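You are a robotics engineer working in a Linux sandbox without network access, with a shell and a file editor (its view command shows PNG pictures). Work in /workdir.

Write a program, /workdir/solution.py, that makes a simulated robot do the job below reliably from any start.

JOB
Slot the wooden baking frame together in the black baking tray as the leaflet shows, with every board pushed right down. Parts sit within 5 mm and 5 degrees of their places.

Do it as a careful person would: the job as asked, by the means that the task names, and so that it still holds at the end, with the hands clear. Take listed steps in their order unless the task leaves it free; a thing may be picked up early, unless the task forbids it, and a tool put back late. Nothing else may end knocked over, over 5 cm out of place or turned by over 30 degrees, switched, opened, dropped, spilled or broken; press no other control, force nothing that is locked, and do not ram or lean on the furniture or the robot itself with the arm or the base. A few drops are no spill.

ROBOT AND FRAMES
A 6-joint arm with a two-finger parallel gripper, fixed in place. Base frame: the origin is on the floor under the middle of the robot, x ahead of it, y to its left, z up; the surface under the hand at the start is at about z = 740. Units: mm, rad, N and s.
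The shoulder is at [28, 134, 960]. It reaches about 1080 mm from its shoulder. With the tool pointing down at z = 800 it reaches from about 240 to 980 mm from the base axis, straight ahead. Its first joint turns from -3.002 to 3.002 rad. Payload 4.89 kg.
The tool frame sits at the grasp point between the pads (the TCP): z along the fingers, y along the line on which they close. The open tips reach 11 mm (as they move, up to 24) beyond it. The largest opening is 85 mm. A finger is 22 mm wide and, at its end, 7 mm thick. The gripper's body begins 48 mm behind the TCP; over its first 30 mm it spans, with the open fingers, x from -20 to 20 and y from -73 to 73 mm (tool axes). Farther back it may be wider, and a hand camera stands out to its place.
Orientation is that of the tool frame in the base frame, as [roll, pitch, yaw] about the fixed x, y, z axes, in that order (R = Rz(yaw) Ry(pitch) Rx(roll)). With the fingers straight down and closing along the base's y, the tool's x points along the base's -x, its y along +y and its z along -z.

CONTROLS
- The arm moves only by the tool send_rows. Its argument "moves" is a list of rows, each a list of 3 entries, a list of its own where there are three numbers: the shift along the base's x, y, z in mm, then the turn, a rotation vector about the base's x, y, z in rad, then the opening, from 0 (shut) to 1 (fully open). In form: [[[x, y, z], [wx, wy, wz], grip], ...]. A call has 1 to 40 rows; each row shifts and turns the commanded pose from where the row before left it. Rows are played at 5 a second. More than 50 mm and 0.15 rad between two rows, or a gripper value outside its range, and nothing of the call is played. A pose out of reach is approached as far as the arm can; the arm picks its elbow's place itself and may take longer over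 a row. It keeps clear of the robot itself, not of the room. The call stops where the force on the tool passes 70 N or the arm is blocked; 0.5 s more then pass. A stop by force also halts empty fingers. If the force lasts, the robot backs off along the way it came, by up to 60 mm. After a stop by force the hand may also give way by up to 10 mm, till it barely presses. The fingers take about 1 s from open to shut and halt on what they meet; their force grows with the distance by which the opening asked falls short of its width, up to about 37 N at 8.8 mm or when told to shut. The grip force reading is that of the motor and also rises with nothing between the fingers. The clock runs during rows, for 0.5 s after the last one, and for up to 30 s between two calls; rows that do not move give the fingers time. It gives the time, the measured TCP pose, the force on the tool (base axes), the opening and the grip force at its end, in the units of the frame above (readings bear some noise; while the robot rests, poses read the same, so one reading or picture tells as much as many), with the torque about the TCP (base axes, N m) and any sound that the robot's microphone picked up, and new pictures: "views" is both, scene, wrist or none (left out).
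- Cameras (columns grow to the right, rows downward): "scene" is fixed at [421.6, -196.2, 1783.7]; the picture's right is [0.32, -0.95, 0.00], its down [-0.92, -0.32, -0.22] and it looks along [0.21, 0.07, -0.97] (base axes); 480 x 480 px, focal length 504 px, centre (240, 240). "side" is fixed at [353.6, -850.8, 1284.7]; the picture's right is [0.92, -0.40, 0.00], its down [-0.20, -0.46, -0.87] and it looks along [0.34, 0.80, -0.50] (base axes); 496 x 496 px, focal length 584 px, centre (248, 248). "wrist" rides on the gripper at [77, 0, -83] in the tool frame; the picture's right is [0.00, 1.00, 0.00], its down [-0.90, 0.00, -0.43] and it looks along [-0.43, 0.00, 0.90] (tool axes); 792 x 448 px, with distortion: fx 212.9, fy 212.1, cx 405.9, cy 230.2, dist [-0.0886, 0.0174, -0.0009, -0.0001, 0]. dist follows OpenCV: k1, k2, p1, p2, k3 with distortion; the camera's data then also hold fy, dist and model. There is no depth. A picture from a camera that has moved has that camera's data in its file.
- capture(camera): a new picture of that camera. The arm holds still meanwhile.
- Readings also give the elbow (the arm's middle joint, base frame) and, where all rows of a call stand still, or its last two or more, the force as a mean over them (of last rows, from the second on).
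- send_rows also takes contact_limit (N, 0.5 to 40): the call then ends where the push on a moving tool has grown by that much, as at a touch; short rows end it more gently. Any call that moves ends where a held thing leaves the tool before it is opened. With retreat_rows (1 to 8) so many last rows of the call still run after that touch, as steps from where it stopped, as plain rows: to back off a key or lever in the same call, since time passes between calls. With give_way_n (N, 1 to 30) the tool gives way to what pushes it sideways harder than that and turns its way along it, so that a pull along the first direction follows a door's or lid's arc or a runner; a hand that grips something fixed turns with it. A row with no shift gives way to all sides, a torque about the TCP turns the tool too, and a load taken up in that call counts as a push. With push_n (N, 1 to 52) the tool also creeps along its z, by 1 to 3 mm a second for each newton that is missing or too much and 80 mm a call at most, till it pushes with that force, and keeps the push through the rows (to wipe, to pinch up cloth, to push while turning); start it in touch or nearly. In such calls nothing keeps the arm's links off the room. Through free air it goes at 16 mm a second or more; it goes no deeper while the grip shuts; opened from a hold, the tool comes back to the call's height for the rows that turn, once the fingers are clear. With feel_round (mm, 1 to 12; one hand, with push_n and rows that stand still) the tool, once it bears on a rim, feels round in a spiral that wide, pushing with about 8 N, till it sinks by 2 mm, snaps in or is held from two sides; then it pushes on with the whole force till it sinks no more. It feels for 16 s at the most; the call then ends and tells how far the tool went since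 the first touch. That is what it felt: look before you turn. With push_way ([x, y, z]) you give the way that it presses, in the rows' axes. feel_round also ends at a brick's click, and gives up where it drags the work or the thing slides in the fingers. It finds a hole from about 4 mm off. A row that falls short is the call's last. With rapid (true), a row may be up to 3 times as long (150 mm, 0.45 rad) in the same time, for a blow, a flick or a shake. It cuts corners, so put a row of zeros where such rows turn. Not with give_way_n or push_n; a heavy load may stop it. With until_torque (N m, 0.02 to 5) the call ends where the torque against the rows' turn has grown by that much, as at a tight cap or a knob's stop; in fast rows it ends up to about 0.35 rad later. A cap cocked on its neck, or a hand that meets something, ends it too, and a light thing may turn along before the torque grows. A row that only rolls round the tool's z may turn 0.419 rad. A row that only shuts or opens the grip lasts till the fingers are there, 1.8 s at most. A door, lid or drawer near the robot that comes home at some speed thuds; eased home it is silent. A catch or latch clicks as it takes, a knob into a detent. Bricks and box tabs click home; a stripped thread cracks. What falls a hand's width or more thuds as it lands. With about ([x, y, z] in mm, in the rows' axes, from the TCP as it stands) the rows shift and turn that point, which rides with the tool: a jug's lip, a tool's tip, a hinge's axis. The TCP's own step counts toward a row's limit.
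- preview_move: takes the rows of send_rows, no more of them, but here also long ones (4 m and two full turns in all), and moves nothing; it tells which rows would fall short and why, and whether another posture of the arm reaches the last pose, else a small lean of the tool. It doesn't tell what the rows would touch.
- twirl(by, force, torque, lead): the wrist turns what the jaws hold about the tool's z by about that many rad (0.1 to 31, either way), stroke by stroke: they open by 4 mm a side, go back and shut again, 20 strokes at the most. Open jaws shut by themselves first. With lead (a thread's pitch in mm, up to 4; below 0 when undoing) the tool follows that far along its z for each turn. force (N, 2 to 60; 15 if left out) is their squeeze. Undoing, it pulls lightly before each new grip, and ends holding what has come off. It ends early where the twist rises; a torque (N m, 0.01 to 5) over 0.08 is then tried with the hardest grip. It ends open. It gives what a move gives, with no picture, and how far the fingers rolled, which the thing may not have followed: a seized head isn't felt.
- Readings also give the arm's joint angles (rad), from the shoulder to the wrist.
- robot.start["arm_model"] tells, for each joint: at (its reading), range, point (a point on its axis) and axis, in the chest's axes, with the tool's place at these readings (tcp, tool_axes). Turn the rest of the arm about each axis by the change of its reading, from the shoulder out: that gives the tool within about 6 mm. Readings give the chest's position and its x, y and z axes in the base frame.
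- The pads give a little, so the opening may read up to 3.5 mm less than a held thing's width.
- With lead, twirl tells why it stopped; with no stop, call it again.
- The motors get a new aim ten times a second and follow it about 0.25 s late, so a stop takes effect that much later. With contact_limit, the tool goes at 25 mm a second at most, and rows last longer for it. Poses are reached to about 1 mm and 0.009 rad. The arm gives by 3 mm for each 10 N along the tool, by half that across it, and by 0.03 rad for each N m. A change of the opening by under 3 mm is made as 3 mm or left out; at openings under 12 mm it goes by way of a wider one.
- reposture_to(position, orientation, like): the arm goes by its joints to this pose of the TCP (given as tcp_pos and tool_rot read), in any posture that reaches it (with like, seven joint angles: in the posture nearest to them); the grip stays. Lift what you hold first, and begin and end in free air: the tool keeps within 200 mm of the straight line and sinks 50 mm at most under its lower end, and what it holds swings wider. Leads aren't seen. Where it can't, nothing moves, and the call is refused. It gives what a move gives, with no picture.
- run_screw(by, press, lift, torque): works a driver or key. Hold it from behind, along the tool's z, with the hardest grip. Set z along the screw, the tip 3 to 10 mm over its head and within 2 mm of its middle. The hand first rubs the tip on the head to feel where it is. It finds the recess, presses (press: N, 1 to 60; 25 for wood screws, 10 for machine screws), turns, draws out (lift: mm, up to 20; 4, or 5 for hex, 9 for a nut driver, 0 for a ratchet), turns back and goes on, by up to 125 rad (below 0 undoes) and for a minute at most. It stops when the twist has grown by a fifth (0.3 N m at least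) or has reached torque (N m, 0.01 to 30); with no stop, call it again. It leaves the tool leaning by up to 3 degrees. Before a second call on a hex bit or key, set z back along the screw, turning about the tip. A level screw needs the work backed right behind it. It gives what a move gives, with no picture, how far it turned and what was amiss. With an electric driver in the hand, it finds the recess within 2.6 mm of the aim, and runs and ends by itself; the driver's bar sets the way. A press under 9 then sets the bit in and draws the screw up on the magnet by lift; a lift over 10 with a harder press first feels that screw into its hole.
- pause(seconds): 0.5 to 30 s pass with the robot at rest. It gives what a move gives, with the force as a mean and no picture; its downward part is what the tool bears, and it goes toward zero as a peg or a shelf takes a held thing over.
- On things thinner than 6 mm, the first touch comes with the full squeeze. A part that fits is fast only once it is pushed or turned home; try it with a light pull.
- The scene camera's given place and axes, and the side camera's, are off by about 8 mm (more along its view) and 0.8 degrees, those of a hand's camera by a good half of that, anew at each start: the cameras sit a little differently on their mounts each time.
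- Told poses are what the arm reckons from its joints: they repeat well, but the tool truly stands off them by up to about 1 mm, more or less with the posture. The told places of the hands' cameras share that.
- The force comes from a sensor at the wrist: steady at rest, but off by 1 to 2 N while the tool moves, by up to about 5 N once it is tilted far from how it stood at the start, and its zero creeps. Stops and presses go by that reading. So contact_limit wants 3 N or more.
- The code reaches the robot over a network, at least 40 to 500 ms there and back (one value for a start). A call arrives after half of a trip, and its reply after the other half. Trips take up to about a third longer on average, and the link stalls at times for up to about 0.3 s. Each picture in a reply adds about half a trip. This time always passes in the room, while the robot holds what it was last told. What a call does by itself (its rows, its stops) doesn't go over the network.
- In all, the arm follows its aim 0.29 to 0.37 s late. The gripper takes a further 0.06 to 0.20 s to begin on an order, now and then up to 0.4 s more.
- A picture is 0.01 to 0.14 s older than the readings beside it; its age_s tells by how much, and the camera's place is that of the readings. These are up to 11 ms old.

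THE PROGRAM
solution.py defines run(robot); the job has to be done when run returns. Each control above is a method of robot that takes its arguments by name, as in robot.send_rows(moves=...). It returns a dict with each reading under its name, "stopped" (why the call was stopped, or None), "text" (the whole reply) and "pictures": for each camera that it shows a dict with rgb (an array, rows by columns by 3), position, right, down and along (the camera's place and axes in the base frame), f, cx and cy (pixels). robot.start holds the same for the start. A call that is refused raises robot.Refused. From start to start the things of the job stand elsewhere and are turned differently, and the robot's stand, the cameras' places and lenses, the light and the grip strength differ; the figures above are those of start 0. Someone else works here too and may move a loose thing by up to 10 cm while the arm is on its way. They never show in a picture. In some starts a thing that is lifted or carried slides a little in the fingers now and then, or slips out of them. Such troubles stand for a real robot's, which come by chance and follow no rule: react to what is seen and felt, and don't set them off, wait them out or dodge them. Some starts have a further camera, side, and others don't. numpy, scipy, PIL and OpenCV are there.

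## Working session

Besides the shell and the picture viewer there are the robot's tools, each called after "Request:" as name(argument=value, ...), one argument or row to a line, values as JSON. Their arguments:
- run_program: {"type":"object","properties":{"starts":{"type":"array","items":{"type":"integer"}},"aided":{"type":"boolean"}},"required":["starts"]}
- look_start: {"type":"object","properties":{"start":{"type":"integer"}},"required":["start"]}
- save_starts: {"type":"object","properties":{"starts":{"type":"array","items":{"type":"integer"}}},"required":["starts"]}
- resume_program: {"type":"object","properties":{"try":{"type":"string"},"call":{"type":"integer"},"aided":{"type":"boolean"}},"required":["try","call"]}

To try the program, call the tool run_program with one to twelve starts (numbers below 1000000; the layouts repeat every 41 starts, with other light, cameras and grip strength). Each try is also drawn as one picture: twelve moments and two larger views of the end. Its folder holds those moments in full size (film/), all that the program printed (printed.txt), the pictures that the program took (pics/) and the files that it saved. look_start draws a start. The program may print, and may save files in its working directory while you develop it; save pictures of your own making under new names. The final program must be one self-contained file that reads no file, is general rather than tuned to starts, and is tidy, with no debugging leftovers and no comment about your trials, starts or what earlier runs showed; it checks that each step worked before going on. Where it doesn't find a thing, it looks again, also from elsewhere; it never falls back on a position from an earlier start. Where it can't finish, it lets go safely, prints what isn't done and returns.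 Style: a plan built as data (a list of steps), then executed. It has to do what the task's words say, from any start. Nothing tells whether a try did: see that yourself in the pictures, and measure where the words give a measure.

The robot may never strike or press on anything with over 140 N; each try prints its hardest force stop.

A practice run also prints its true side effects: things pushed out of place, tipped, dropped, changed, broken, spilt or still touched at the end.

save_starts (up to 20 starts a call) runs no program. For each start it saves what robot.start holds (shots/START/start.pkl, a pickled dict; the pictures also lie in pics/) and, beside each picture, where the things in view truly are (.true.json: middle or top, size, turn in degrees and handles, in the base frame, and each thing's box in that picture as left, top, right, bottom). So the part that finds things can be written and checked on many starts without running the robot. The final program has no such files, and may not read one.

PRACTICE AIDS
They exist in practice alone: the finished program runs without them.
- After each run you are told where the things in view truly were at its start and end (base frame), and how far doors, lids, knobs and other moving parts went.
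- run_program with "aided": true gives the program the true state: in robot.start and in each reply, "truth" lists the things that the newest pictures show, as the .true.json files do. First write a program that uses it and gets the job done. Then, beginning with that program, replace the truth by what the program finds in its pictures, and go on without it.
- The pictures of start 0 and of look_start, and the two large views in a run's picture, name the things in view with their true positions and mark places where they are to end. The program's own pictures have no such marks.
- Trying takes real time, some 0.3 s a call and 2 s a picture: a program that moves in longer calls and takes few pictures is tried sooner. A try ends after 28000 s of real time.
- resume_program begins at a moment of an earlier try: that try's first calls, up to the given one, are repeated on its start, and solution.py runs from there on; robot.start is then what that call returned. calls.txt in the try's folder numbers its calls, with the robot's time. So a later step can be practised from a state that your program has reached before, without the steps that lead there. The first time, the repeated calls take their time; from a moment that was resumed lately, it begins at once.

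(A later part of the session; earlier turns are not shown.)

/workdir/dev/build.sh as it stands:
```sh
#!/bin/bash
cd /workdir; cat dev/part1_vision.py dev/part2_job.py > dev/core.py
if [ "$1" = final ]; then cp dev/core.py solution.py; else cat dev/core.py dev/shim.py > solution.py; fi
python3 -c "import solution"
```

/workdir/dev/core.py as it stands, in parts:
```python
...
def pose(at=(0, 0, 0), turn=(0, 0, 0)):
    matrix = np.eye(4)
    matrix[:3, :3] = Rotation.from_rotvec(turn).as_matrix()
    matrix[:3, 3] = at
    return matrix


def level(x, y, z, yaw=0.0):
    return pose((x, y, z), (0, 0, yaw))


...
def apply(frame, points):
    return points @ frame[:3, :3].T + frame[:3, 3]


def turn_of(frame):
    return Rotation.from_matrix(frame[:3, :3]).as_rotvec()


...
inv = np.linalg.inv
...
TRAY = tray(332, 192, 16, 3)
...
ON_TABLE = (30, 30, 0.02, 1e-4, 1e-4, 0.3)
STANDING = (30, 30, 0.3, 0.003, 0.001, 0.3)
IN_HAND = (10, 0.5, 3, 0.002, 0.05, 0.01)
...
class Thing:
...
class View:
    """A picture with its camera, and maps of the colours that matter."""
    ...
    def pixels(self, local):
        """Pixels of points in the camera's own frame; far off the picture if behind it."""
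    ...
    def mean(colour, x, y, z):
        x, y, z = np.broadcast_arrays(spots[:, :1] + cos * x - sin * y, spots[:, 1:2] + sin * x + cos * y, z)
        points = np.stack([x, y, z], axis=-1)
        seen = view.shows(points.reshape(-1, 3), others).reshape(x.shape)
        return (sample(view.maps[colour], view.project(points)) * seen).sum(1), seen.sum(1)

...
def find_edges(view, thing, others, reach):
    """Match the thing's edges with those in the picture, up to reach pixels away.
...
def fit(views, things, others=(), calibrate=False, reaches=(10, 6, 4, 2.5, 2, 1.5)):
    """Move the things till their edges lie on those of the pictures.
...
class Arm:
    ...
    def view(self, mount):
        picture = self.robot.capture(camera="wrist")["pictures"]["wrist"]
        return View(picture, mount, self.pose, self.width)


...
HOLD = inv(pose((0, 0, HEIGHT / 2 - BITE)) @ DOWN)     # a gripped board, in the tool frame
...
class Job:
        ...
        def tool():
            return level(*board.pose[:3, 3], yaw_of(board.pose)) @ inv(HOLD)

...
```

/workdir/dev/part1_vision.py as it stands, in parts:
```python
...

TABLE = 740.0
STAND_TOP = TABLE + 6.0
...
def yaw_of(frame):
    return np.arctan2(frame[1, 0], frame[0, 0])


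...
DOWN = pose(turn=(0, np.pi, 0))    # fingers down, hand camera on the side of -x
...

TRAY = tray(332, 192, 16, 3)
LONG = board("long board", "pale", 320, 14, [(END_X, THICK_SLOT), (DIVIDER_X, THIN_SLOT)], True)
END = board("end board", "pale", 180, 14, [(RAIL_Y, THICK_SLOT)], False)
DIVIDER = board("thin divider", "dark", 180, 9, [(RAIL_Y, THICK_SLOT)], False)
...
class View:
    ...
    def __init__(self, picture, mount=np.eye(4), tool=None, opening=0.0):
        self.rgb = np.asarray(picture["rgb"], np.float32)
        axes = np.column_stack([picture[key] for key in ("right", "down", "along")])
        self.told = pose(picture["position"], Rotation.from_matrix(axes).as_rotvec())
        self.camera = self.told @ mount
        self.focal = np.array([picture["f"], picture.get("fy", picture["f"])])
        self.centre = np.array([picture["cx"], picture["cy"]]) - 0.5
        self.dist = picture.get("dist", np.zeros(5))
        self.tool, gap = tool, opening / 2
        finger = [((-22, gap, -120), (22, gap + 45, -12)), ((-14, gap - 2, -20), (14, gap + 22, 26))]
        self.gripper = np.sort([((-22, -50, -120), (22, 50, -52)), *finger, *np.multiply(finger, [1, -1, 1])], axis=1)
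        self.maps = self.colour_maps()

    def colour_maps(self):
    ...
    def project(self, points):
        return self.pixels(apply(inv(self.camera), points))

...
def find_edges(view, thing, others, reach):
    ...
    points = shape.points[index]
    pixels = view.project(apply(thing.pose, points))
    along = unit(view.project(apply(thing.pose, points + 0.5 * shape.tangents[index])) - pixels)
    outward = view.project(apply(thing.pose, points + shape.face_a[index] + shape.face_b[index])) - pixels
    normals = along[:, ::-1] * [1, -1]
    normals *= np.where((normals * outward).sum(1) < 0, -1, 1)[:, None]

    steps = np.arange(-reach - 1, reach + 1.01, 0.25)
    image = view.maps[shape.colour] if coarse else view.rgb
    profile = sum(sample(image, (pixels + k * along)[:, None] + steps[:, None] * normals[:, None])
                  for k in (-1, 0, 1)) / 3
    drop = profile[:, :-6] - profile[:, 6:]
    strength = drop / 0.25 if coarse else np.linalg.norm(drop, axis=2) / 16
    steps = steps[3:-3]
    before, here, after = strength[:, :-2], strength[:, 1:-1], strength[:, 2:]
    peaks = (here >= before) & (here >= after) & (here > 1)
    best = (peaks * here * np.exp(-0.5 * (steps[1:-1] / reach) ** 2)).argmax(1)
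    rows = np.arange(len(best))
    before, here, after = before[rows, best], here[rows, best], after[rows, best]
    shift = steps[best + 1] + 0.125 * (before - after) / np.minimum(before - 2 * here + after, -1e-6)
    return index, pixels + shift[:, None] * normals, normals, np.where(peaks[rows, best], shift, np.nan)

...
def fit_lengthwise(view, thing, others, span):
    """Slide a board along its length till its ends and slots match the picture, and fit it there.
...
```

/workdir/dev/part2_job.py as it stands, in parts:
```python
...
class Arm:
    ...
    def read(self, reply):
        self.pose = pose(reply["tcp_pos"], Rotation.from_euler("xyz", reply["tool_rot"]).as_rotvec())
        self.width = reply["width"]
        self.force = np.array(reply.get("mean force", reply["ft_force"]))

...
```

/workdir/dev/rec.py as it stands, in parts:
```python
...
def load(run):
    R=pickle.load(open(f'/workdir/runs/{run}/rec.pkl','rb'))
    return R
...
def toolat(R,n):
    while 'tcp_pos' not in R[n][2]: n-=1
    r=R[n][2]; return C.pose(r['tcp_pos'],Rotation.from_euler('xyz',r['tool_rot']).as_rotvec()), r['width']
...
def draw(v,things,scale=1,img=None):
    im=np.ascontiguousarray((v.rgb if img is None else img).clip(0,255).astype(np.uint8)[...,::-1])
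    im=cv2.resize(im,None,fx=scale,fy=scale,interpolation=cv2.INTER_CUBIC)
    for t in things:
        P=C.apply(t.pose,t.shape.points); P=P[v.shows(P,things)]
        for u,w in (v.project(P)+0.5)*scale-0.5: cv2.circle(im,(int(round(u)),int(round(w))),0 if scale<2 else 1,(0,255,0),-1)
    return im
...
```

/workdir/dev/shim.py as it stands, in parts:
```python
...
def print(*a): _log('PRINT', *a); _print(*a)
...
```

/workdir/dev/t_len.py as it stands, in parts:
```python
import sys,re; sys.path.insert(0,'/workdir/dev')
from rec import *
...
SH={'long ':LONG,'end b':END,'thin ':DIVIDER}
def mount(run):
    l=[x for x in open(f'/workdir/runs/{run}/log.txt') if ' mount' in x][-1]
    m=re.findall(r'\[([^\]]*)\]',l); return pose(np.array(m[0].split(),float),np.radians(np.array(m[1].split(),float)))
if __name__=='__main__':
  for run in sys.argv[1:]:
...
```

Request:
run_program(
  starts=[0,1,15,35,2,3],
  aided=true,
)

```text
start 0: the program ran to its end; ended at 204 s after 97 calls; force stops 0; side effects: frame end1 is still touched; picture: runs/012_start0/film.png
truly, at the start (base frame, mm): black baking tray middle [719.0, -71.0, 748.0], turned 171.0 degrees; long board middle [715.0, 265.0, 775.0], turned -10.0 degrees; end board middle [614.0, -374.0, 775.0], turned -90.0 degrees; thin divider middle [550.0, -374.0, 775.0], turned -90.0 degrees; long board middle [704.0, 202.0, 775.0], turned -10.0 degrees; end board middle [742.0, -373.0, 775.0], turned -90.0 degrees; thin divider middle [678.0, -373.0, 775.0], turned -90.0 degrees; drying stand middle [709.0, 233.0, 751.0], turned -10.0 degrees
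truly, at the end (base frame, mm): black baking tray middle [719.0, -71.0, 748.0], turned 171.0 degrees; long board middle [709.0, -129.0, 773.0], turned -9.0 degrees; end board middle [614.0, -374.0, 775.0], turned -90.0 degrees; thin divider middle [550.0, -374.0, 775.0], turned -90.0 degrees; long board middle [729.0, -11.0, 773.0], turned -9.0 degrees; end board middle [588.0, -50.0, 838.0], turned -100.0 degrees; thin divider middle [678.0, -373.0, 775.0], turned -90.0 degrees; drying stand middle [709.0, 234.0, 751.0], turned -10.0 degrees; drying stand middle [646.0, -374.0, 751.0], turned -90.0 degrees; baking frame leaflet middle [1021.0, -123.0, 873.0], turned -93.0 degrees
slot in the first end board: the end board does not go right down
slot in the first end board: the end board does not go right down
slot in the first end board: the end board does not go right down
slot in the first end board: the end board does not go right down

start 1: the program ran to its end; ended at 87 s after 49 calls; force stops 0; side effects: none; picture: runs/012_start1/film.png
truly, at the start (base frame, mm): black baking tray middle [714.0, -110.0, 748.0], turned 172.0 degrees; long board middle [770.0, 116.0, 775.0], turned 0.0 degrees; end board middle [742.0, -509.0, 775.0], turned -126.0 degrees; thin divider middle [690.0, -471.0, 775.0], turned -126.0 degrees; long board middle [770.0, 52.0, 775.0], turned 0.0 degrees; end board middle [845.0, -585.0, 775.0], turned -126.0 degrees; thin divider middle [793.0, -547.0, 775.0], turned -126.0 degrees
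truly, at the end (base frame, mm): black baking tray middle [714.0, -110.0, 748.0], turned 172.0 degrees; long board middle [707.0, -170.0, 773.0], turned -8.0 degrees; end board middle [742.0, -509.0, 775.0], turned -126.0 degrees; thin divider middle [690.0, -471.0, 775.0], turned -126.0 degrees; long board middle [766.0, 52.0, 775.0], turned 0.0 degrees; end board middle [845.0, -585.0, 775.0], turned -126.0 degrees; thin divider middle [793.0, -547.0, 775.0], turned -126.0 degrees
stand the second long board in the tray: the arm was stopped on its way (stopped in row 5: the held thing left the tool; the commanded pose is now the measured one)
slip

start 15: the program ran to its end; ended at 133 s after 82 calls; force stops 0; side effects: frame end1 is still touched; picture: runs/012_start15/film.png
truly, at the start (base frame, mm): black baking tray middle [817.0, -143.0, 748.0], turned -94.0 degrees; long board middle [778.0, 220.0, 775.0], turned -5.0 degrees; end board middle [659.0, -433.0, 775.0], turned -94.0 degrees; thin divider middle [595.0, -428.0, 775.0], turned -94.0 degrees; long board middle [773.0, 157.0, 775.0], turned -5.0 degrees; end board middle [786.0, -442.0, 775.0], turned -94.0 degrees; thin divider middle [722.0, -438.0, 775.0], turned -94.0 degrees; drying stand middle [776.0, 189.0, 751.0], turned -5.0 degrees
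truly, at the end (base frame, mm): black baking tray middle [817.0, -143.0, 748.0], turned -94.0 degrees; long board middle [758.0, -136.0, 773.0], turned -94.0 degrees; end board middle [658.0, -433.0, 775.0], turned -94.0 degrees; thin divider middle [595.0, -428.0, 775.0], turned -94.0 degrees; long board middle [877.0, -144.0, 773.0], turned -94.0 degrees; end board middle [865.0, -10.0, 876.0], turned -4.0 degrees; thin divider middle [722.0, -438.0, 775.0], turned -94.0 degrees; baking frame leaflet middle [1109.0, -45.0, 873.0], turned -83.0 degrees; drying stand middle [776.0, 189.0, 751.0], turned -5.0 degrees
stand the first long board in the tray: the long board does not go right down
slot in the first end board: the hold on the end board is not clear
slot in the first end board: the hold on the end board is not clear
slot in the first end board: the hold on the end board is not clear
slot in the first end board: the hold on the end board is not clear

start 35: the program ran to its end; ended at 136 s after 82 calls; force stops 0; side effects: frame side1 is still touched; picture: runs/012_start35/film.png
truly, at the start (base frame, mm): black baking tray middle [703.0, -209.0, 748.0], turned -78.0 degrees; long board middle [736.0, 98.0, 775.0], turned -13.0 degrees; end board middle [729.0, -543.0, 775.0], turned -107.0 degrees; thin divider middle [668.0, -524.0, 775.0], turned -107.0 degrees; long board middle [722.0, 35.0, 775.0], turned -13.0 degrees; end board middle [852.0, -579.0, 775.0], turned -107.0 degrees; thin divider middle [791.0, -561.0, 775.0], turned -107.0 degrees
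truly, at the end (base frame, mm): black baking tray middle [703.0, -209.0, 748.0], turned -78.0 degrees; long board middle [644.0, -219.0, 773.0], turned -79.0 degrees; end board middle [729.0, -543.0, 775.0], turned -107.0 degrees; thin divider middle [668.0, -524.0, 775.0], turned -107.0 degrees; long board middle [760.0, -194.0, 839.0], turned -79.0 degrees; end board middle [852.0, -579.0, 775.0], turned -107.0 degrees; thin divider middle [791.0, -561.0, 775.0], turned -107.0 degrees; drying stand middle [729.0, 67.0, 751.0], turned -13.0 degrees; baking frame leaflet middle [1058.0, -190.0, 873.0], turned -90.0 degrees; drying stand middle [760.0, -552.0, 751.0], turned -107.0 degrees
stand the second long board in the tray: the long board does not go right down
stand the second long board in the tray: the long board does not go right down
stand the second long board in the tray: the long board does not go right down
stand the second long board in the tray: the long board does not go right down

start 2: the program ran to its end; ended at 169 s after 85 calls; force stops 0; side effects: frame end1 is still touched; picture: runs/012_start2/film.png
truly, at the start (base frame, mm): black baking tray middle [810.0, -178.0, 748.0], turned 120.0 degrees; long board middle [806.0, 168.0, 775.0], turned -21.0 degrees; end board middle [756.0, -511.0, 775.0], turned -73.0 degrees; thin divider middle [695.0, -530.0, 775.0], turned -73.0 degrees; long board middle [783.0, 109.0, 775.0], turned -21.0 degrees; end board middle [878.0, -474.0, 775.0], turned -73.0 degrees; thin divider middle [817.0, -493.0, 775.0], turned -73.0 degrees
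truly, at the end (base frame, mm): black baking tray middle [810.0, -178.0, 748.0], turned 120.0 degrees; long board middle [760.0, -210.0, 773.0], turned -60.0 degrees; end board middle [691.0, -530.0, 775.0], turned -73.0 degrees; thin divider middle [628.0, -549.0, 775.0], turned -73.0 degrees; long board middle [865.0, -151.0, 773.0], turned -60.0 degrees; end board middle [783.0, -44.0, 877.0], turned -150.0 degrees; thin divider middle [752.0, -512.0, 775.0], turned -73.0 degrees; drying stand middle [794.0, 138.0, 751.0], turned -21.0 degrees; baking frame leaflet middle [1162.0, -111.0, 873.0], turned -87.0 degrees
slot in the first end board: the hold on the end board is not clear
slot in the first end board: the hold on the end board is not clear
slot in the first end board: the hold on the end board is not clear
slot in the first end board: the hold on the end board is not clear

start 3: the program ran to its end; ended at 272 s after 133 calls; force stops 0; side effects: frame end1 is still touched; picture: runs/012_start3/film.png
truly, at the start (base frame, mm): black baking tray middle [694.0, -210.0, 748.0], turned -123.0 degrees; long board middle [711.0, 155.0, 775.0], turned -24.0 degrees; end board middle [662.0, -544.0, 775.0], turned -104.0 degrees; thin divider middle [600.0, -528.0, 775.0], turned -104.0 degrees; long board middle [685.0, 96.0, 775.0], turned -24.0 degrees; end board middle [786.0, -575.0, 775.0], turned -104.0 degrees; thin divider middle [724.0, -559.0, 775.0], turned -104.0 degrees
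truly, at the end (base frame, mm): black baking tray middle [694.0, -210.0, 748.0], turned -123.0 degrees; long board middle [646.0, -175.0, 773.0], turned 57.0 degrees; end board middle [637.0, -538.0, 775.0], turned -104.0 degrees; thin divider middle [573.0, -522.0, 775.0], turned -104.0 degrees; long board middle [745.0, -240.0, 773.0], turned 57.0 degrees; end board middle [799.0, -119.0, 878.0], turned -33.0 degrees; thin divider middle [699.0, -554.0, 775.0], turned -104.0 degrees; baking frame leaflet middle [1037.0, -298.0, 873.0], turned -96.0 degrees; drying stand middle [698.0, 125.0, 751.0], turned -24.0 degrees
stand the first long board in the tray: the long board does not go right down
stand the first long board in the tray: the long board does not go right down
stand the first long board in the tray: the long board does not go right down
stand the second long board in the tray: the long board does not go right down
stand the second long board in the tray: the long board does not go right down
slot in the first end board: the hold on the end board is not clear
slot in the first end board: the hold on the end board is not clear
slot in the first end board: the hold on the end board is not clear
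slot in the first end board: the hold on the end board is not clear
```

```bash
cd /workdir && cat > dev/lg <<'EOF'
#!/bin/bash
# lg run pattern before after
grep -v " n2 d" /workdir/runs/$1/log.txt | grep -m1 -B${3:-12} -A${4:-0} -E "$2" | cut -c1-${5:-200} | sed "s/{'contact_limit': \([0-9]*\)}/cl\1/; s/the force on the tool changed.*//"
EOF
chmod +x dev/lg; dev/lg 012_start0 PRINT 14; echo; dev/lg 012_start35 PRINT 12; echo; dev/lg 012_start3 PRINT 12; echo; dev/lg 012_start1 PRINT 10 4
```

```text
  #64 t137 n4 d[0.0, 0.0, 25.0]  -> [742.7, -371.6, 818.3] F [0.0, 0.2, -1.4] w 14.1  
== put_down ['end board']
  #65 t142 n19 d[-149.2, 362.2, 76.7]  -> [592.9, -10.0, 894.3] F [0.3, -0.1, -0.5] w 14.1  
  #66 capture wrist
     TRUTH end b(593 -11 877 y-99 t0)
   held (-0.4 -1.1 1.4 y-0.06 p0.19 r0.03) 0.94
   tray (720.3 -70.4 748.0 y-8.81 p-0.00 r-0.00) 0.98 l(1.9 -0.6 0.8 y0.10 p-0.01 r0.00)0.93 l(2.0 -0.2 0.6 y0.24 p-0.01 r-0.07)0.71
  #67 t145 n6 d[-6.9, -38.8, -39.4]  -> [586.2, -48.5, 855.3] F [-0.1, 0.2, -0.4] w 14.1  
  #68 capture wrist
     TRUTH end b(586 -50 837 y-99 t0)
   held (-0.6 -1.0 1.5 y0.02 p0.14 r0.03) 0.93
   tray (721.4 -70.7 748.0 y-8.80 p-0.00 r-0.00) 0.71 l(3.2 -0.6 1.0 y0.14 p-0.01 r0.00)0.96 l(2.0 -0.9 0.7 y0.24 p-0.03 r-0.09)0.69
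  #73 t156 n18 d[0.0, 0.0, -61.0] cl6 -> [587.8, -49.4, 817.6] F [-0.7, 0.4, -0.3] w 14.1 STOP in row 13: 
  #74 t159 n9 d[0.0, 0.0, 37.9]  -> [587.8, -49.4, 855.4] F [0.1, 0.4, -0.7] w 14.1  
PRINT slot in the first end board: the end board does not go right down

     TRUTH long (754 -159 877 y-78 t0)
   held (1.3 0.6 -0.1 y0.31 p1.58 r-0.00) 0.99
   tray (703.6 -208.4 748.0 y-78.39 p0.00 r-0.00) 0.99 l(2.0 0.7 0.2 y-0.39 p-0.00 r0.06)0.88
  #43 t76 n6 d[6.1, -34.5, -37.9]  -> [760.6, -194.3, 855.7] F [0.0, -0.4, -1.7] w 13.9  
  #44 capture wrist
     TRUTH long (761 -194 838 y-79 t1)
   held (1.5 0.6 -0.2 y0.33 p1.65 r0.01) 0.99
   tray (703.7 -208.4 748.0 y-78.38 p0.00 r-0.00) 0.96 l(1.9 0.9 0.2 y-0.42 p0.00 r0.08)0.80
  #48 t83 n18 d[0.0, 0.0, -61.0] cl6 -> [760.4, -194.3, 797.0] F [-0.5, 0.0, -0.2] w 13.9  
  #49 t84 n1 d[0.0, 0.0, 0.0] cl12 -> [760.4, -194.3, 797.0] F [-0.3, 0.2, -0.5] w 13.9  
  #50 t86 n11 d[0.0, 0.0, -13.0] cl10 -> [760.4, -194.4, 796.5] F [-0.2, -1.0, 0.8] w 13.9 STOP in row 6: 
  #51 t89 n13 d[0.0, 0.0, 60.7]  -> [760.1, -194.3, 856.5] F [-0.3, -0.1, -1.7] w 13.9  
PRINT stand the second long board in the tray: the long board does not go right down

     TRUTH long (621 -210 873 y57 t0)
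   held (-3.4 0.9 2.7 y0.37 p2.94 r-0.01) 0.69
   tray (692.6 -209.5 748.0 y57.10 p0.00 r0.00) 1.0 
  #24 t58 n10 d[22.1, 32.8, -84.9]  -> [645.6, -174.3, 809.5] F [0.0, 0.9, -1.7] w 13.9  
  #25 capture wrist
     TRUTH long (643 -178 789 y57 t3)
   held (-3.4 0.8 3.0 y0.37 p2.91 r0.00) 0.74
   tray (695.1 -207.9 748.0 y56.72 p-0.00 r-0.00) 0.67 
  #27 t63 n7 d[0.0, 0.0, -17.0] cl6 -> [648.2, -172.1, 793.7] F [-1.0, -0.4, 1.9] w 13.9  
  #28 t64 n1 d[0.0, 0.0, 0.0] cl12 -> [648.2, -172.1, 793.7] F [-0.8, -0.4, 2.0] w 13.9  
  #29 t67 n11 d[0.0, 0.0, -13.0] cl10 -> [648.3, -172.0, 793.7] F [0.0, 0.2, 0.6] w 13.9 STOP in row 6: 
  #30 t69 n5 d[0.0, 0.0, 16.1]  -> [648.3, -172.1, 809.4] F [-0.3, 0.2, -2.3] w 13.9  
PRINT stand the first long board in the tray: the long board does not go right down

  #35 capture wrist
   sight long board guess (767.6 50.0 775.2 y-0.40 p0.03 r-0.04) ('(768.5 51.7 775.4 y-0.31 p0.02 r-0.04)', 0.94)
  #36 t67 n3 d[38.9, 1.4, -65.6]  -> [768.4, 51.4, 833.4] F [-0.3, -0.2, 0.0] w 38.5  
  #37 capture wrist
  #40 t73 n11 d[0.0, 0.0, -41.0] cl6 -> [766.8, 51.5, 792.9] F [-0.1, -0.3, 0.0] w 38.5  
  #41 t75 n4 d[0.0, 0.0, 0.0]  -> [766.8, 51.6, 793.0] F [-0.1, -0.2, 0.1] w 14.0  
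   grasped (766.8 51.7 775.5 y-0.33 p0.02 r-0.03)
  #42 t76 n4 d[0.0, 0.0, 25.0]  -> [766.8, 51.7, 818.0] F [0.1, -0.3, -2.1] w 14.0  
== put_down ['long board']
  #43 t78 n8 d[-79.0, -98.2, 76.5]  -> [735.5, 18.2, 883.4] F [0.2, -0.3, -0.6] w 0.0 STOP in row 5: the held thing left the tool; the commanded pose is now t 
PRINT stand the second long board in the tray: the arm was stopped on its way (stopped in row 5: the held thing left the tool; the commanded pose is now the measured one)
  #44 t80 n4 d[0.0, 0.0, 0.0]  -> [735.3, 17.8, 883.4] F [0.2, -0.1, -0.2] w 38.1  
  #45 capture wrist
     TRUTH long (766 52 775 y0 t0)
  #46 t82 n6 d[76.9, -4.0, 116.6]  -> [812.4, 14.0, 1000.1] F [-0.4, -0.5, -0.1] w 38.1  
```

```bash
cd /workdir && grep -h " mount" runs/012_*/log.txt | cut -c1-130; cat > dev/bundle.py <<'EOF'
import sys,re,pickle,os; sys.path.insert(0,'/workdir/dev')
from rec import *
from core import *
from t_len import mount,SH
from scipy.optimize import least_squares
def corr(run):
    fn=f'/workdir/runs/{run}/corr.pkl'
    if os.path.exists(fn): return pickle.load(open(fn,'rb'))
    R=load(run); M=mount(run); out=[]; keys={}
    for n,(name,kw,rep) in enumerate(R):
        if name!='capture' or kw['camera']!='wrist': continue
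        v=view(R,n,M); things=[]
        for t in rep['truth']:
            sh=TRAY if t['name'].startswith('black') else SH.get(t['name'][:5])
            if sh is None: continue
            P=level(*t['centre'],np.radians(t['yaw']))
            held=sh is not TRAY and t['centre'][2]>780
            if held: P=v.tool@HOLD
            things.append((Thing(sh,P,IN_HAND if held else ON_TABLE if sh is TRAY else STANDING),('held',n) if held else (sh.name,*t['centre'],t['yaw'])))
        for th,key in things:
            oth=[o for o,_ in things if o is not th]
            P0=th.pose
            slack=th.slack
            if key[0]!='held': th.slack=(3,3,2,0.01,0.01,0.02)
            fit([v],[th],oth,reaches=(8,6,4,2.5,2,1.5))
            idx,px,nm,off=find_edges(v,th,oth,1.5); ok=np.abs(off)<1
            if th.score>0.6 and ok.sum()>40:
                out.append(dict(n=n,key=key,P0=P0,name=th.shape.name,pts=th.shape.points[idx[ok]],px=px[ok],nm=nm[ok],told=v.told,tool=v.tool))
    res=(out,M,v.focal,v.centre,np.array(v.dist)); pickle.dump(res,open(fn,'wb')); return res
class Cam: pixels=View.pixels
def solve(run,free=(),use=lambda o:o['key'][0]!='held',fixed={},perview=False):
    obs,M,F,Cn,D=corr(run); obs=[o for o in obs if use(o)]
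    keys=sorted({o['key'] for o in obs},key=str); ns=sorted({o['n'] for o in obs})
    names=['f','cx','cy','k1','dL','dW','dH','bt','bw','zb','taper']
    def unpack(x):
        g={k:fixed.get(k,0) for k in names}; g.update({k:x[6+i] for i,k in enumerate(free)}); return g
    o0=6+len(free); o1=o0+3*len(keys)
    def resid(x,split=False):
        g=unpack(x); c=Cam(); c.focal=F*(1+g['f']/100); c.centre=Cn+[g['cx'],g['cy']]; c.dist=D+[g['k1']/100,0,0,0,0]
        Mx=pose(x[:3],np.radians(x[3:6])); r=[]
        for o in obs:
            k=keys.index(o['key']); d=x[o0+3*k:o0+3*k+3]; p=o['pts'].copy()
            if o['name']=='baking tray':
                low=p[:,2]<0
                p[:,:2]*=[1+g['dL']/332,1+g['dW']/192]; p[:,2]+=g['dH']*(p[:,2]+8)/16; b=g['bt']
                p[low,:2]*=[1-g['taper']/166,1-g['taper']/96]
            else: b=g['bw']; p[:,2]+=g['zb']
            P=o['P0']@(level(d[0],d[1],0,np.radians(d[2])) if o['key'][0]!='held' else pose((d[0],0,d[1]),(0,np.radians(d[2]),0)))
            T=o['told']
            if perview:
                e=x[o1+6*ns.index(o['n']):][:6]; T=T@pose(e[:3],np.radians(e[3:]))
            r.append(((c.pixels(apply(inv(T@Mx)@P,p))-o['px'])*o['nm']).sum(1)+b)
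        if split: return r
        r.append(x[o0:o1]*0.01)
        if perview: r.append((x[o1:].reshape(-1,6)/[.4,.4,.4,.05,.05,.05]).ravel()*1.0)
        return np.concatenate(r)
    x=np.zeros(o1+(6*len(ns) if perview else 0)); x[:3]=M[:3,3]; x[3:6]=np.degrees(turn_of(M))
    s=least_squares(resid,x,loss='soft_l1',f_scale=0.3,max_nfev=15)
    r=resid(s.x,True)
    print(run,'mount',s.x[:6].round(2),' '.join('%s=%.2f'%(k,s.x[6+i]) for i,k in enumerate(free)),'rms %.3f'%np.sqrt(np.mean(np.concatenate(r)**2)),len(ns))
    return s.x,obs,r,keys,o0
if __name__=='__main__':
    for run in sys.argv[1:]:
        solve(run); solve(run,('dL','dW','dH','bt','bw','zb')); solve(run,('f','cx','cy','k1','dL','dW','dH','bt','bw','zb'))
EOF
time python3 dev/bundle.py 012_start0 012_start3 012_start35 012_start15
```

```text
   mount [-1.    4.    3.14] [-0.32  0.24  0.22] tray (720.2 -70.6 748.0 y-8.88 p0.00 r-0.00) 0.96 scene [10.  4.  0.]
   mount [-3.03  4.03  3.2 ] [-0.04 -0.35 -0.13] tray (712.6 -110.8 748.0 y-8.29 p0.00 r0.00) 0.99 scene [ -3. -24.   0.]
   mount [-2.74  0.56 -0.68] [-0.1  -0.11 -0.41] tray (816.1 -142.6 748.0 y86.10 p0.00 r-0.00) 1.0 scene [ -7. -12.  -0.]
   mount [ 1.5   0.74 -0.65] [-0.47 -0.22 -0.06] tray (810.2 -176.9 748.0 y-60.67 p0.00 r0.00) 0.98 scene [ 0. -1. -0.]
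   mount [-0.97 -2.04 -6.34] [-0.56  0.57 -0.35] tray (692.7 -209.9 748.0 y57.12 p-0.00 r0.00) 0.98 scene [ -2. -14.  -0.]
   mount [ 5.47 -1.12 -6.72] [ 0.03  0.1  -0.1 ] tray (703.6 -208.4 748.0 y-78.34 p0.00 r0.00) 0.99 scene [-18.  20.  -0.]
012_start0 mount [-0.49  3.68  4.17 -0.2   0.15  0.2 ]  rms 0.431 24
012_start0 mount [-0.69  3.41  5.29 -0.2   0.18  0.2 ] dL=0.29 dW=0.07 dH=-1.36 bt=-0.34 bw=-0.13 zb=-0.77 rms 0.333 24
012_start0 mount [-0.76  3.27  5.42 -0.18  0.17  0.21] f=-0.05 cx=-0.12 cy=-0.20 k1=0.02 dL=0.38 dW=0.12 dH=-1.48 bt=-0.31 bw=-0.13 zb=-0.88 rms 0.331 24
012_start3 mount [ 0.19 -1.4  -4.46 -0.2   0.27 -0.07]  rms 0.708 33
012_start3 mount [ 0.03 -2.26 -2.77 -0.27  0.32 -0.07] dL=-0.01 dW=0.32 dH=-1.96 bt=-0.63 bw=-0.13 zb=-1.34 rms 0.620 33
012_start3 mount [ 0.17 -2.24 -2.73 -0.3   0.32 -0.08] f=-0.06 cx=0.18 cy=0.16 k1=0.04 dL=-0.07 dW=0.30 dH=-2.08 bt=-0.58 bw=-0.13 zb=-1.43 rms 0.619 33
012_start35 mount [ 6.11 -0.46 -5.7   0.27 -0.03  0.02]  rms 0.429 19
012_start35 mount [ 5.69 -1.23 -4.3   0.22  0.02  0.03] dL=-0.28 dW=-0.13 dH=-1.53 bt=-0.30 bw=-0.12 zb=-1.10 rms 0.377 19
012_start35 mount [ 5.61 -1.26 -4.58  0.21  0.01  0.03] f=0.08 cx=-0.13 cy=-0.02 k1=0.03 dL=-0.07 dW=0.09 dH=-1.51 bt=-0.40 bw=-0.12 zb=-1.09 rms 0.375 19
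012_start15 mount [-2.5   0.7   0.07  0.04 -0.27 -0.05]  rms 0.619 22
012_start15 mount [-2.72  0.24  1.18  0.06 -0.24 -0.06] dL=1.03 dW=0.93 dH=-1.39 bt=-0.57 bw=-0.06 zb=-0.91 rms 0.604 22
012_start15 mount [-2.75  0.22  1.51  0.06 -0.24 -0.06] f=-0.13 cx=-0.06 cy=0.01 k1=0.02 dL=0.95 dW=0.81 dH=-1.58 bt=-0.49 bw=-0.07 zb=-1.09 rms 0.605 22
real	1m53.107s
user	2m15.585s
sys	0m0.591s
```

```bash
cd /workdir && cat > dev/b2.py <<'EOF'
from bundle import *
run=sys.argv[1]
x,obs,r,keys,o0=solve(run,('dH','bt','bw','zb'))
for o,e in list(zip(obs,r))[:60]:
    if o['name']!='baking tray': 
        continue
    p=o['pts']; s=''
    for lab,m in (('+x',p[:,0]>165.9),('-x',p[:,0]<-165.9),('+y',p[:,1]>95.9),('-y',p[:,1]<-95.9)):
        for zl,zm in (('T',p[:,2]>7.9),('B',p[:,2]<-7.9)):
            k=m&zm
            if k.sum()>8: s+=' %s%s %.2f(%.2f)'%(lab,zl,e[k].mean(),e[k].std())
    print(o['n'],o['tool'][:3,3].round(),round(np.degrees(yaw_of(o['tool']@DOWN))),s)
print({n:np.sqrt(np.mean(np.concatenate([e for o,e in zip(obs,r) if o['name']==n])**2)).round(2) for n in {o['name'] for o in obs}})
R=load(run); n=obs[0]['n']; v=view(R,n,pose(x[:3],np.radians(x[3:6])))
k=keys.index([o for o in obs if o['name']=='baking tray'][0]['key']); d=x[o0+3*k:][:3]
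P=[o for o in obs if o['name']=='baking tray'][0]['P0']@level(d[0],d[1],0,np.radians(d[2]))
im=draw(v,[Thing(TRAY,P)],6); tiles=[]
for c in ((166,96,8),(166,-96,8),(-166,96,8),(-166,-96,8),(0,96,8),(0,-96,8)):
    u,w=(v.project(apply(P,np.array([c],float)))[0]*6).astype(int)
    u=np.clip(u,150,im.shape[1]-150); w=np.clip(w,150,im.shape[0]-150); tiles.append(im[w-150:w+150,u-150:u+150])
cv2.imwrite('/workdir/dev/o.png',np.vstack([np.hstack(tiles[:3]),np.hstack(tiles[3:])]))
EOF
cd dev; python3 b2.py 012_start3 | head -16
```

```text
012_start3 mount [ 0.06 -2.31 -2.7  -0.28  0.32 -0.07] dH=-2.02 bt=-0.52 bw=-0.13 zb=-1.41 rms 0.622 33
4 [ 684. -222.  899.] -97  +xT 0.13(0.08) -xT 0.20(0.12) +yT 0.01(0.20) -yT 0.21(0.12)
6 [ 693. -302.  980.] -34  +xT 0.23(0.13) -xT 0.34(0.10) +yT 0.11(0.23) -yT 0.33(0.23)
8 [ 751. -178.  859.] 29  -xT 0.38(0.16) +yT 0.16(0.14) -yT -0.03(0.25)
10 [ 653. -188.  899.] 98  +xT -0.03(0.09) -xT 0.60(0.13) +yT 0.02(0.11) -yT 0.46(0.19)
12 [680. 175. 899.] -25  +xT -0.43(0.22) +yT 0.01(0.10) -yB 0.05(0.10)
14 [709. 155. 832.] -24  +yT -0.12(0.13) -yB -0.05(0.10)
23 [ 623. -207.  895.] 57  +xT 0.01(0.20) +yT 0.30(0.11) -yT -0.13(0.20)
25 [ 646. -174.  810.] 57  +yT -0.07(0.14) -yT -0.13(0.26)
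32 [ 626. -205.  895.] 57  +xT 0.26(0.14) +yT 0.12(0.10) -yT 0.13(0.17)
34 [ 646. -173.  813.] 57  +yT -0.21(0.16) -yT -0.11(0.24)
41 [ 625. -204.  895.] 57  +xT 0.19(0.17) +yT 0.26(0.11) -yT 0.03(0.19)
43 [ 647. -172.  812.] 57  +yT 0.26(0.12) -yT -0.27(0.20)
52 [ 626. -203.  895.] 57  +xT 0.10(0.20) +yT 0.25(0.11) -yT 0.11(0.20)
54 [ 648. -170.  812.] 57  +yT 0.14(0.12) -yT -0.01(0.19)
64 [ 738. -236.  899.] -33  +xT 0.25(0.11) -xT 0.19(0.13) +yT 0.04(0.13) -yT -0.25(0.14)
```

View /workdir/dev/o.png

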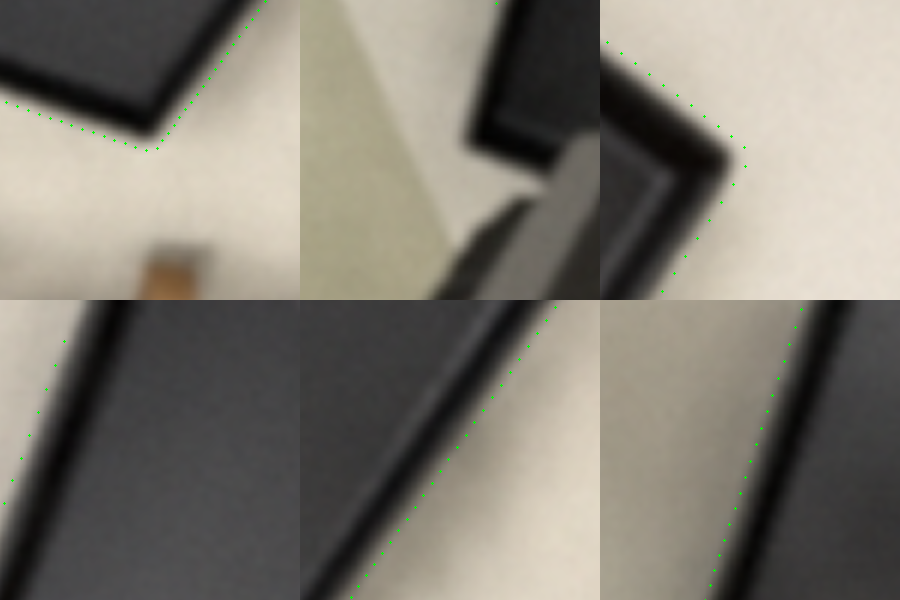

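```bash
cd /workdir && python3 - <<'EOF'
s=open('dev/part1_vision.py').read()
s=s.replace("        self.maps = self.colour_maps()\n","        self.light = (self.rgb / 255) ** GAMMA\n        self.maps = self.colour_maps()\n")
s=s.replace("if coarse else view.rgb\n","if coarse else view.light\n")
s=s.replace("    strength = drop / 0.25 if coarse else np.linalg.norm(drop, axis=2) / 16\n",
"""    strength = drop / 0.25 if coarse else np.linalg.norm(drop, axis=2) / (
        0.065 * GAMMA * profile.mean((1, 2))[:, None] ** (1 - 1 / GAMMA) + 1e-4)
""")
s=s.replace("TABLE = 740.0","import os; GAMMA = float(os.environ.get('GAMMA', 2.2))\nTABLE = 740.0")
open('dev/part1_vision.py','w').write(s)
s=open('dev/bundle.py').read()
s=s.replace("corr.pkl'","corr{GAMMA}.pkl'")
s=s.replace("'rms %.3f'%np.sqrt(np.mean(np.concatenate(r)**2)),len(ns))","'med',{n[:4]:float((1.48*np.median(np.abs(np.concatenate([e for o,e in zip(obs,r) if o['name']==n])))).round(2)) for n in sorted({o['name'] for o in obs})})")
s=s.replace("solve(run); solve(run,('dL','dW','dH','bt','bw','zb')); solve(run,('f','cx','cy','k1','dL','dW','dH','bt','bw','zb'))","solve(run,('dL','dW','dH','bt','bw'))")
open('dev/bundle.py','w').write(s)
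EOF
dev/build.sh; export OMP_NUM_THREADS=1 OPENBLAS_NUM_THREADS=1; (GAMMA=1 python3 dev/bundle.py 012_start0 012_start3 012_start35 012_start15 > /tmp/a.txt &  GAMMA=2.2 python3 dev/bundle.py 012_start0 012_start3 012_start35 012_start15 >/tmp/b.txt; wait); cat /tmp/a.txt /tmp/b.txt
```

```text
012_start0 mount [-0.68  3.71  4.62 -0.21  0.18  0.2 ] dL=0.38 dW=0.13 dH=-0.49 bt=-0.48 bw=-0.13 med {'baki': 0.31, 'end ': 0.28, 'long': 0.32, 'thin': 0.27}
012_start3 mount [ 0.   -1.71 -3.96 -0.27  0.32 -0.07] dL=0.50 dW=0.76 dH=-0.51 bt=-0.95 bw=-0.14 med {'baki': 0.3, 'end ': 0.36, 'long': 0.44, 'thin': 0.43}
012_start35 mount [ 5.72 -0.75 -5.26  0.22  0.02  0.04] dL=-0.37 dW=-0.11 dH=-0.37 bt=-0.35 bw=-0.12 med {'baki': 0.22, 'end ': 0.24, 'long': 0.28, 'thin': 0.29}
012_start15 mount [-2.66  0.65  0.4   0.05 -0.24 -0.05] dL=0.31 dW=0.55 dH=-0.20 bt=-0.56 bw=-0.06 med {'baki': 0.25, 'end ': 0.28, 'long': 0.31, 'thin': 0.28}
012_start0 mount [-0.72  3.7   4.6  -0.2   0.18  0.2 ] dL=0.16 dW=-0.01 dH=-0.47 bt=-0.15 bw=-0.12 med {'baki': 0.26, 'end ': 0.28, 'long': 0.34, 'thin': 0.27}
012_start3 mount [-0.04 -1.77 -3.89 -0.27  0.31 -0.06] dL=0.07 dW=0.16 dH=-0.48 bt=-0.14 bw=-0.13 med {'baki': 0.29, 'end ': 0.27, 'long': 0.36, 'thin': 0.27}
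012_start35 mount [ 5.71 -0.81 -5.29  0.22  0.02  0.03] dL=-0.68 dW=-0.32 dH=-0.32 bt=0.05 bw=-0.10 med {'baki': 0.2, 'end ': 0.24, 'long': 0.32, 'thin': 0.27}
012_start15 mount [-2.74  0.64  0.39  0.07 -0.23 -0.05] dL=0.95 dW=0.87 dH=-0.34 bt=-0.46 bw=-0.11 med {'baki': 0.23, 'end ': 0.28, 'long': 0.34, 'thin': 0.29}
```

```bash
cd /workdir && sed -i 's/^import os; GAMMA = .*/GAMMA = 2.2/; s/^TRAY = tray(332, 192, 16, 3)/TRAY = tray(332, 192, 15.6, 3)/' dev/part1_vision.py && dev/build.sh && cat > dev/t_cal.py <<'EOF'
import sys; sys.path.insert(0,'/workdir/dev')
from rec import *
from core import *
def calib(R,ns=None):
    caps=[n for n,(a,k,r) in enumerate(R) if a=='capture' and k['camera']=='wrist']
    t=[t for t in R[caps[0]][2]['truth'] if t['name'].startswith('black')][0]
    vs=[view(R,n) for n in (ns or caps[:4])]
    T=Thing(TRAY,level(*t['centre'][:2],TABLE+TRAY.half[2],np.radians(t['yaw'])),ON_TABLE); T0=T.pose
    fit(vs,[T],calibrate=True,reaches=(16,12,8,6,4,2.5,2,1.5))
    return inv(vs[0].told)@vs[0].camera,T,T0
if __name__=='__main__':
  for run in sys.argv[1:]:
    R=load(run); M,T,T0=calib(R)
    print(run,M[:3,3].round(2),np.degrees(turn_of(M)).round(2),'tray err',(inv(T0)@T.pose)[:2,3].round(1),round(T.score,2))
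EOF
python3 dev/t_cal.py 012_start0 012_start3 012_start35 012_start15 012_start1 012_start2
```

```text
012_start0 [-0.92  3.86  4.13] [-0.23  0.26  0.09] tray err [-0.9 -0.6] 1.0
012_start3 [-0.15 -1.73 -4.32] [-0.31  0.37 -0.18] tray err [ 0.8 -1.4] 1.0
012_start35 [ 5.66 -1.26 -5.75] [0.12 0.01 0.03] tray err [-0.5  0.7] 1.0
012_start15 [-2.51  0.34  0.1 ] [-0.04 -0.19 -0.31] tray err [-0.4 -1. ] 1.0
012_start1 [-2.85  3.97  4.17] [ 0.05 -0.35 -0.23] tray err [1.4 0.9] 0.99
012_start2 [1.95 0.84 0.57] [-0.33 -0.31 -0.07] tray err [ 0.8 -0.7] 0.99
```

```bash
cd /workdir && cat > dev/t_held.py <<'EOF'
import sys; sys.path.insert(0,'/workdir/dev')
from t_cal import *
SH={'long ':LONG,'end b':END,'thin ':DIVIDER}
ims=[]
for run in sys.argv[1:]:
    R=load(run); M,T,_=calib(R); last=None
    for n,(name,kw,rep) in enumerate(R):
        if name!='capture' or kw['camera']!='wrist' or toolat(R,n)[1]>20: continue
        v=view(R,n,M)
        bs=[t for t in rep['truth'] if t['name'][:5] in SH]
        if not bs: continue
        t=min(bs,key=lambda t:np.linalg.norm(np.array(t['centre'])-v.tool[:3,3])); sh=SH[t['name'][:5]]
        oth=[Thing(SH[b['name'][:5]],level(*b['centre'],np.radians(b['yaw']))) for b in bs if b is not t and b['centre'][2]==773]
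        th=Thing(sh,v.tool@HOLD,IN_HAND)
        true=apply(inv(th.pose),np.array(t['centre'],float))
        fit([v],[th],oth,reaches=(8,4,2.5))
        ok=fit_lengthwise(v,th,oth,40)
        rel=inv(v.tool@HOLD)@th.pose
        key=(sh.name,round(v.tool[2,3],-1))
        if key==last: continue
        last=key
        print(run[4:],n,sh.name[:4],'z%d'%v.tool[2,3],'true',true.round(1),t['tilt'],'got',rel[:3,3].round(1),np.degrees(turn_of(rel)).round(1)[1:],'sc %.2f'%th.score,ok)
        if not ok: ims.append(draw(v,[th])[:,250:560])
if ims: cv2.imwrite('/workdir/dev/o.png',np.hstack(ims[:4]))
EOF
python3 dev/t_held.py 012_start2 012_start15 012_start35 012_start1
```

```text
start2 21 long z894 true [-0.   0.3 -4.6] 0 got [-0.7  0.4 -5.8] [ 0.6 -0.1] sc 0.79 True
start2 23 long z816 true [ 0.5 -0.4 -4.1] 0 got [-0.4  0.5 -4. ] [-1.2 -0.2] sc 0.84 True
start2 43 long z893 true [-2.1  0.1  1.2] 0 got [-2.6  1.   1.4] [-0.2 -0.1] sc 0.90 True
start2 45 long z852 true [-2.5  0.   1.4] 0 got [-2.7  0.7  1. ] [-0.4 -0.1] sc 0.90 True
start2 79 end  z894 true [0.2 0.  0.4] 0 got [0.5 0.9 0.2] [-0.8 -0.3] sc 0.96 False
start15 22 long z894 true [-2.8 -0.2  0.6] 0 got [-2.3 -1.   0.3] [0.2 0.2] sc 0.95 True
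start15 24 long z810 true [-2.1 -1.   0.4] 0 got [-3.  -1.5  4.2] [-3.6 -0. ] sc 0.78 True
start15 33 long z895 true [-2.6 -0.8 -0. ] 3 got [-2.7 -1.1 -1.3] [-2.6  0.2] sc 0.82 True
start15 35 long z811 true [-3.  -0.4  0.7] 1 got [-2.8 -1.  -1.2] [-2.8  0.3] sc 0.80 True
start15 54 long z893 true [-2.7 -0.3  0.1] 0 got [-2.  -0.9 -0.1] [0.1 0.2] sc 0.90 True
start15 56 long z856 true [-2.9 -0.8  0.5] 1 got [-2.2 -1.1 -0.5] [-0.1  0.2] sc 0.89 True
start15 76 end  z894 true [ 0.7  0.4 -0.2] 0 got [-0.8  0.6  1.1] [ 3.3 -0. ] sc 0.73 True
start35 20 long z894 true [-1.7  0.4 -0.7] 0 got [ 0.3  0.6 -2. ] [-1.9  0.3] sc 0.72 True
start35 22 long z813 true [-1.   0.3 -0.4] 2 got [-1.3  0.3 -2.9] [ 0.6 -0.1] sc 0.67 True
start35 42 long z894 true [-0.7 -0.2  1. ] 0 got [ 1.4  0.5 -1.3] [-1.4  0.1] sc 0.97 True
start35 44 long z855 true [0.2 0.4 0.3] 1 got [ 1.6  0.5 -1.3] [-1.5  0.1] sc 0.93 True
start35 53 long z894 true [-0.4  0.2  0.3] 0 got [ 1.8  0.3 -1.1] [-1.5  0.3] sc 0.94 True
start35 55 long z856 true [-0.2  0.1  0.5] 2 got [ 1.5  0.4 -1.2] [-1.5  0.2] sc 0.96 True
start35 65 long z894 true [-0.2  0.2  0.2] 0 got [ 1.3  0.2 -1.2] [-1.5  0.3] sc 0.93 True
start35 67 long z856 true [-0.8  0.2  0.5] 2 got [ 1.5  0.3 -1.5] [-1.5  0.2] sc 0.88 True
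start35 75 long z894 true [-0.8 -0.4  0.8] 0 got [ 1.4  0.1 -1. ] [-1.6  0.3] sc 0.91 True
start35 77 long z856 true [-0.5  0.   0.8] 2 got [ 1.4  0.3 -1.1] [-1.5  0.3] sc 0.94 True
start1 21 long z894 true [  1.2  -0.1 -21.4] 0 got [  0.3  -0.1 -21.4] [-0.1  0. ] sc 0.92 True
start1 23 long z832 true [  1.3   0.4 -21.2] 0 got [  0.6  -0.3 -21.5] [-0.3 -0. ] sc 0.92 True
```

View /workdir/dev/o.png

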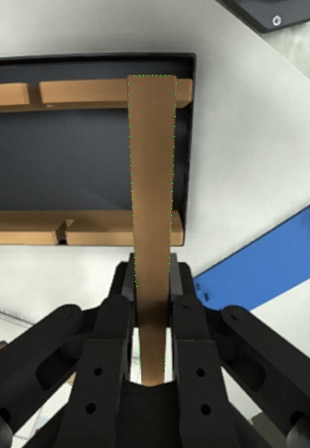

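```bash
cd /workdir && cat > dev/t_h2.py <<'EOF'
import sys; sys.path.insert(0,'/workdir/dev')
from t_cal import *
ims=[]
for run,n,sh in (('012_start35',42,LONG),('012_start15',24,LONG),('012_start15',76,END),('012_start0',66,END),('012_start3',23,LONG)):
    R=load(run); M,T,_=calib(R); v=view(R,n,M)
    th=Thing(sh,v.tool@HOLD,(10,0.5,0.01,0.002,1e-4,0.01))
    fit([v],[th],[],reaches=(8,4,2.5)); fit_lengthwise(v,th,[],8)
    idx,px,nm,off=find_edges(v,th,[],2.5); p=sh.points[idx]; tg=sh.tangents[idx]
    s=''
    for a,b in ((-110,-80),(-80,-52),(-36,-14),(14,36),(52,90)):
        k=(p[:,0]>a)&(p[:,0]<b)&(p[:,2]>28)&(abs(tg[:,0])>.9)
        s+=' [%d..%d] '%(a,b)+'/'.join('%.2f'%np.nanmedian(off[k&(p[:,1]*q>0)]) if (k&(p[:,1]*q>0)).any() else '-' for q in (1,-1))
    print(run,n,s,round(th.score,2))
    im=draw(v,[th],3); ims.append(im[0:1230,1080:1360])
cv2.imwrite('/workdir/dev/o.png',cv2.resize(np.hstack(ims),None,fx=.8,fy=.8,interpolation=cv2.INTER_AREA))
EOF
python3 dev/t_h2.py 2>&1 | grep -v Warn
```

```text
  s+=' [%d..%d] '%(a,b)+'/'.join('%.2f'%np.nanmedian(off[k&(p[:,1]*q>0)]) if (k&(p[:,1]*q>0)).any() else '-' for q in (1,-1))
012_start35 42  [-110..-80] -/0.10 [-80..-52] -/-0.08 [-36..-14] -/0.01 [14..36] -/-0.05 [52..90] -/- 0.93
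012_start15 24  [-110..-80] -0.16/-0.35 [-80..-52] -0.41/-0.20 [-36..-14] -0.06/-0.20 [14..36] -0.03/- [52..90] 0.02/- 0.93
012_start15 76  [-110..-80] -0.53/0.14 [-80..-52] -0.47/-0.55 [-36..-14] -0.07/-0.54 [14..36] -0.29/-0.40 [52..90] 0.23/nan 0.82
012_start0 66  [-110..-80] 0.26/-0.51 [-80..-52] 0.41/0.21 [-36..-14] -0.09/0.09 [14..36] 0.08/- [52..90] -/- 0.93
012_start3 23  [-110..-80] -0.99/-0.93 [-80..-52] -1.08/-1.05 [-36..-14] -1.32/-0.47 [14..36] -/-0.13 [52..90] -/-0.16 0.48
```

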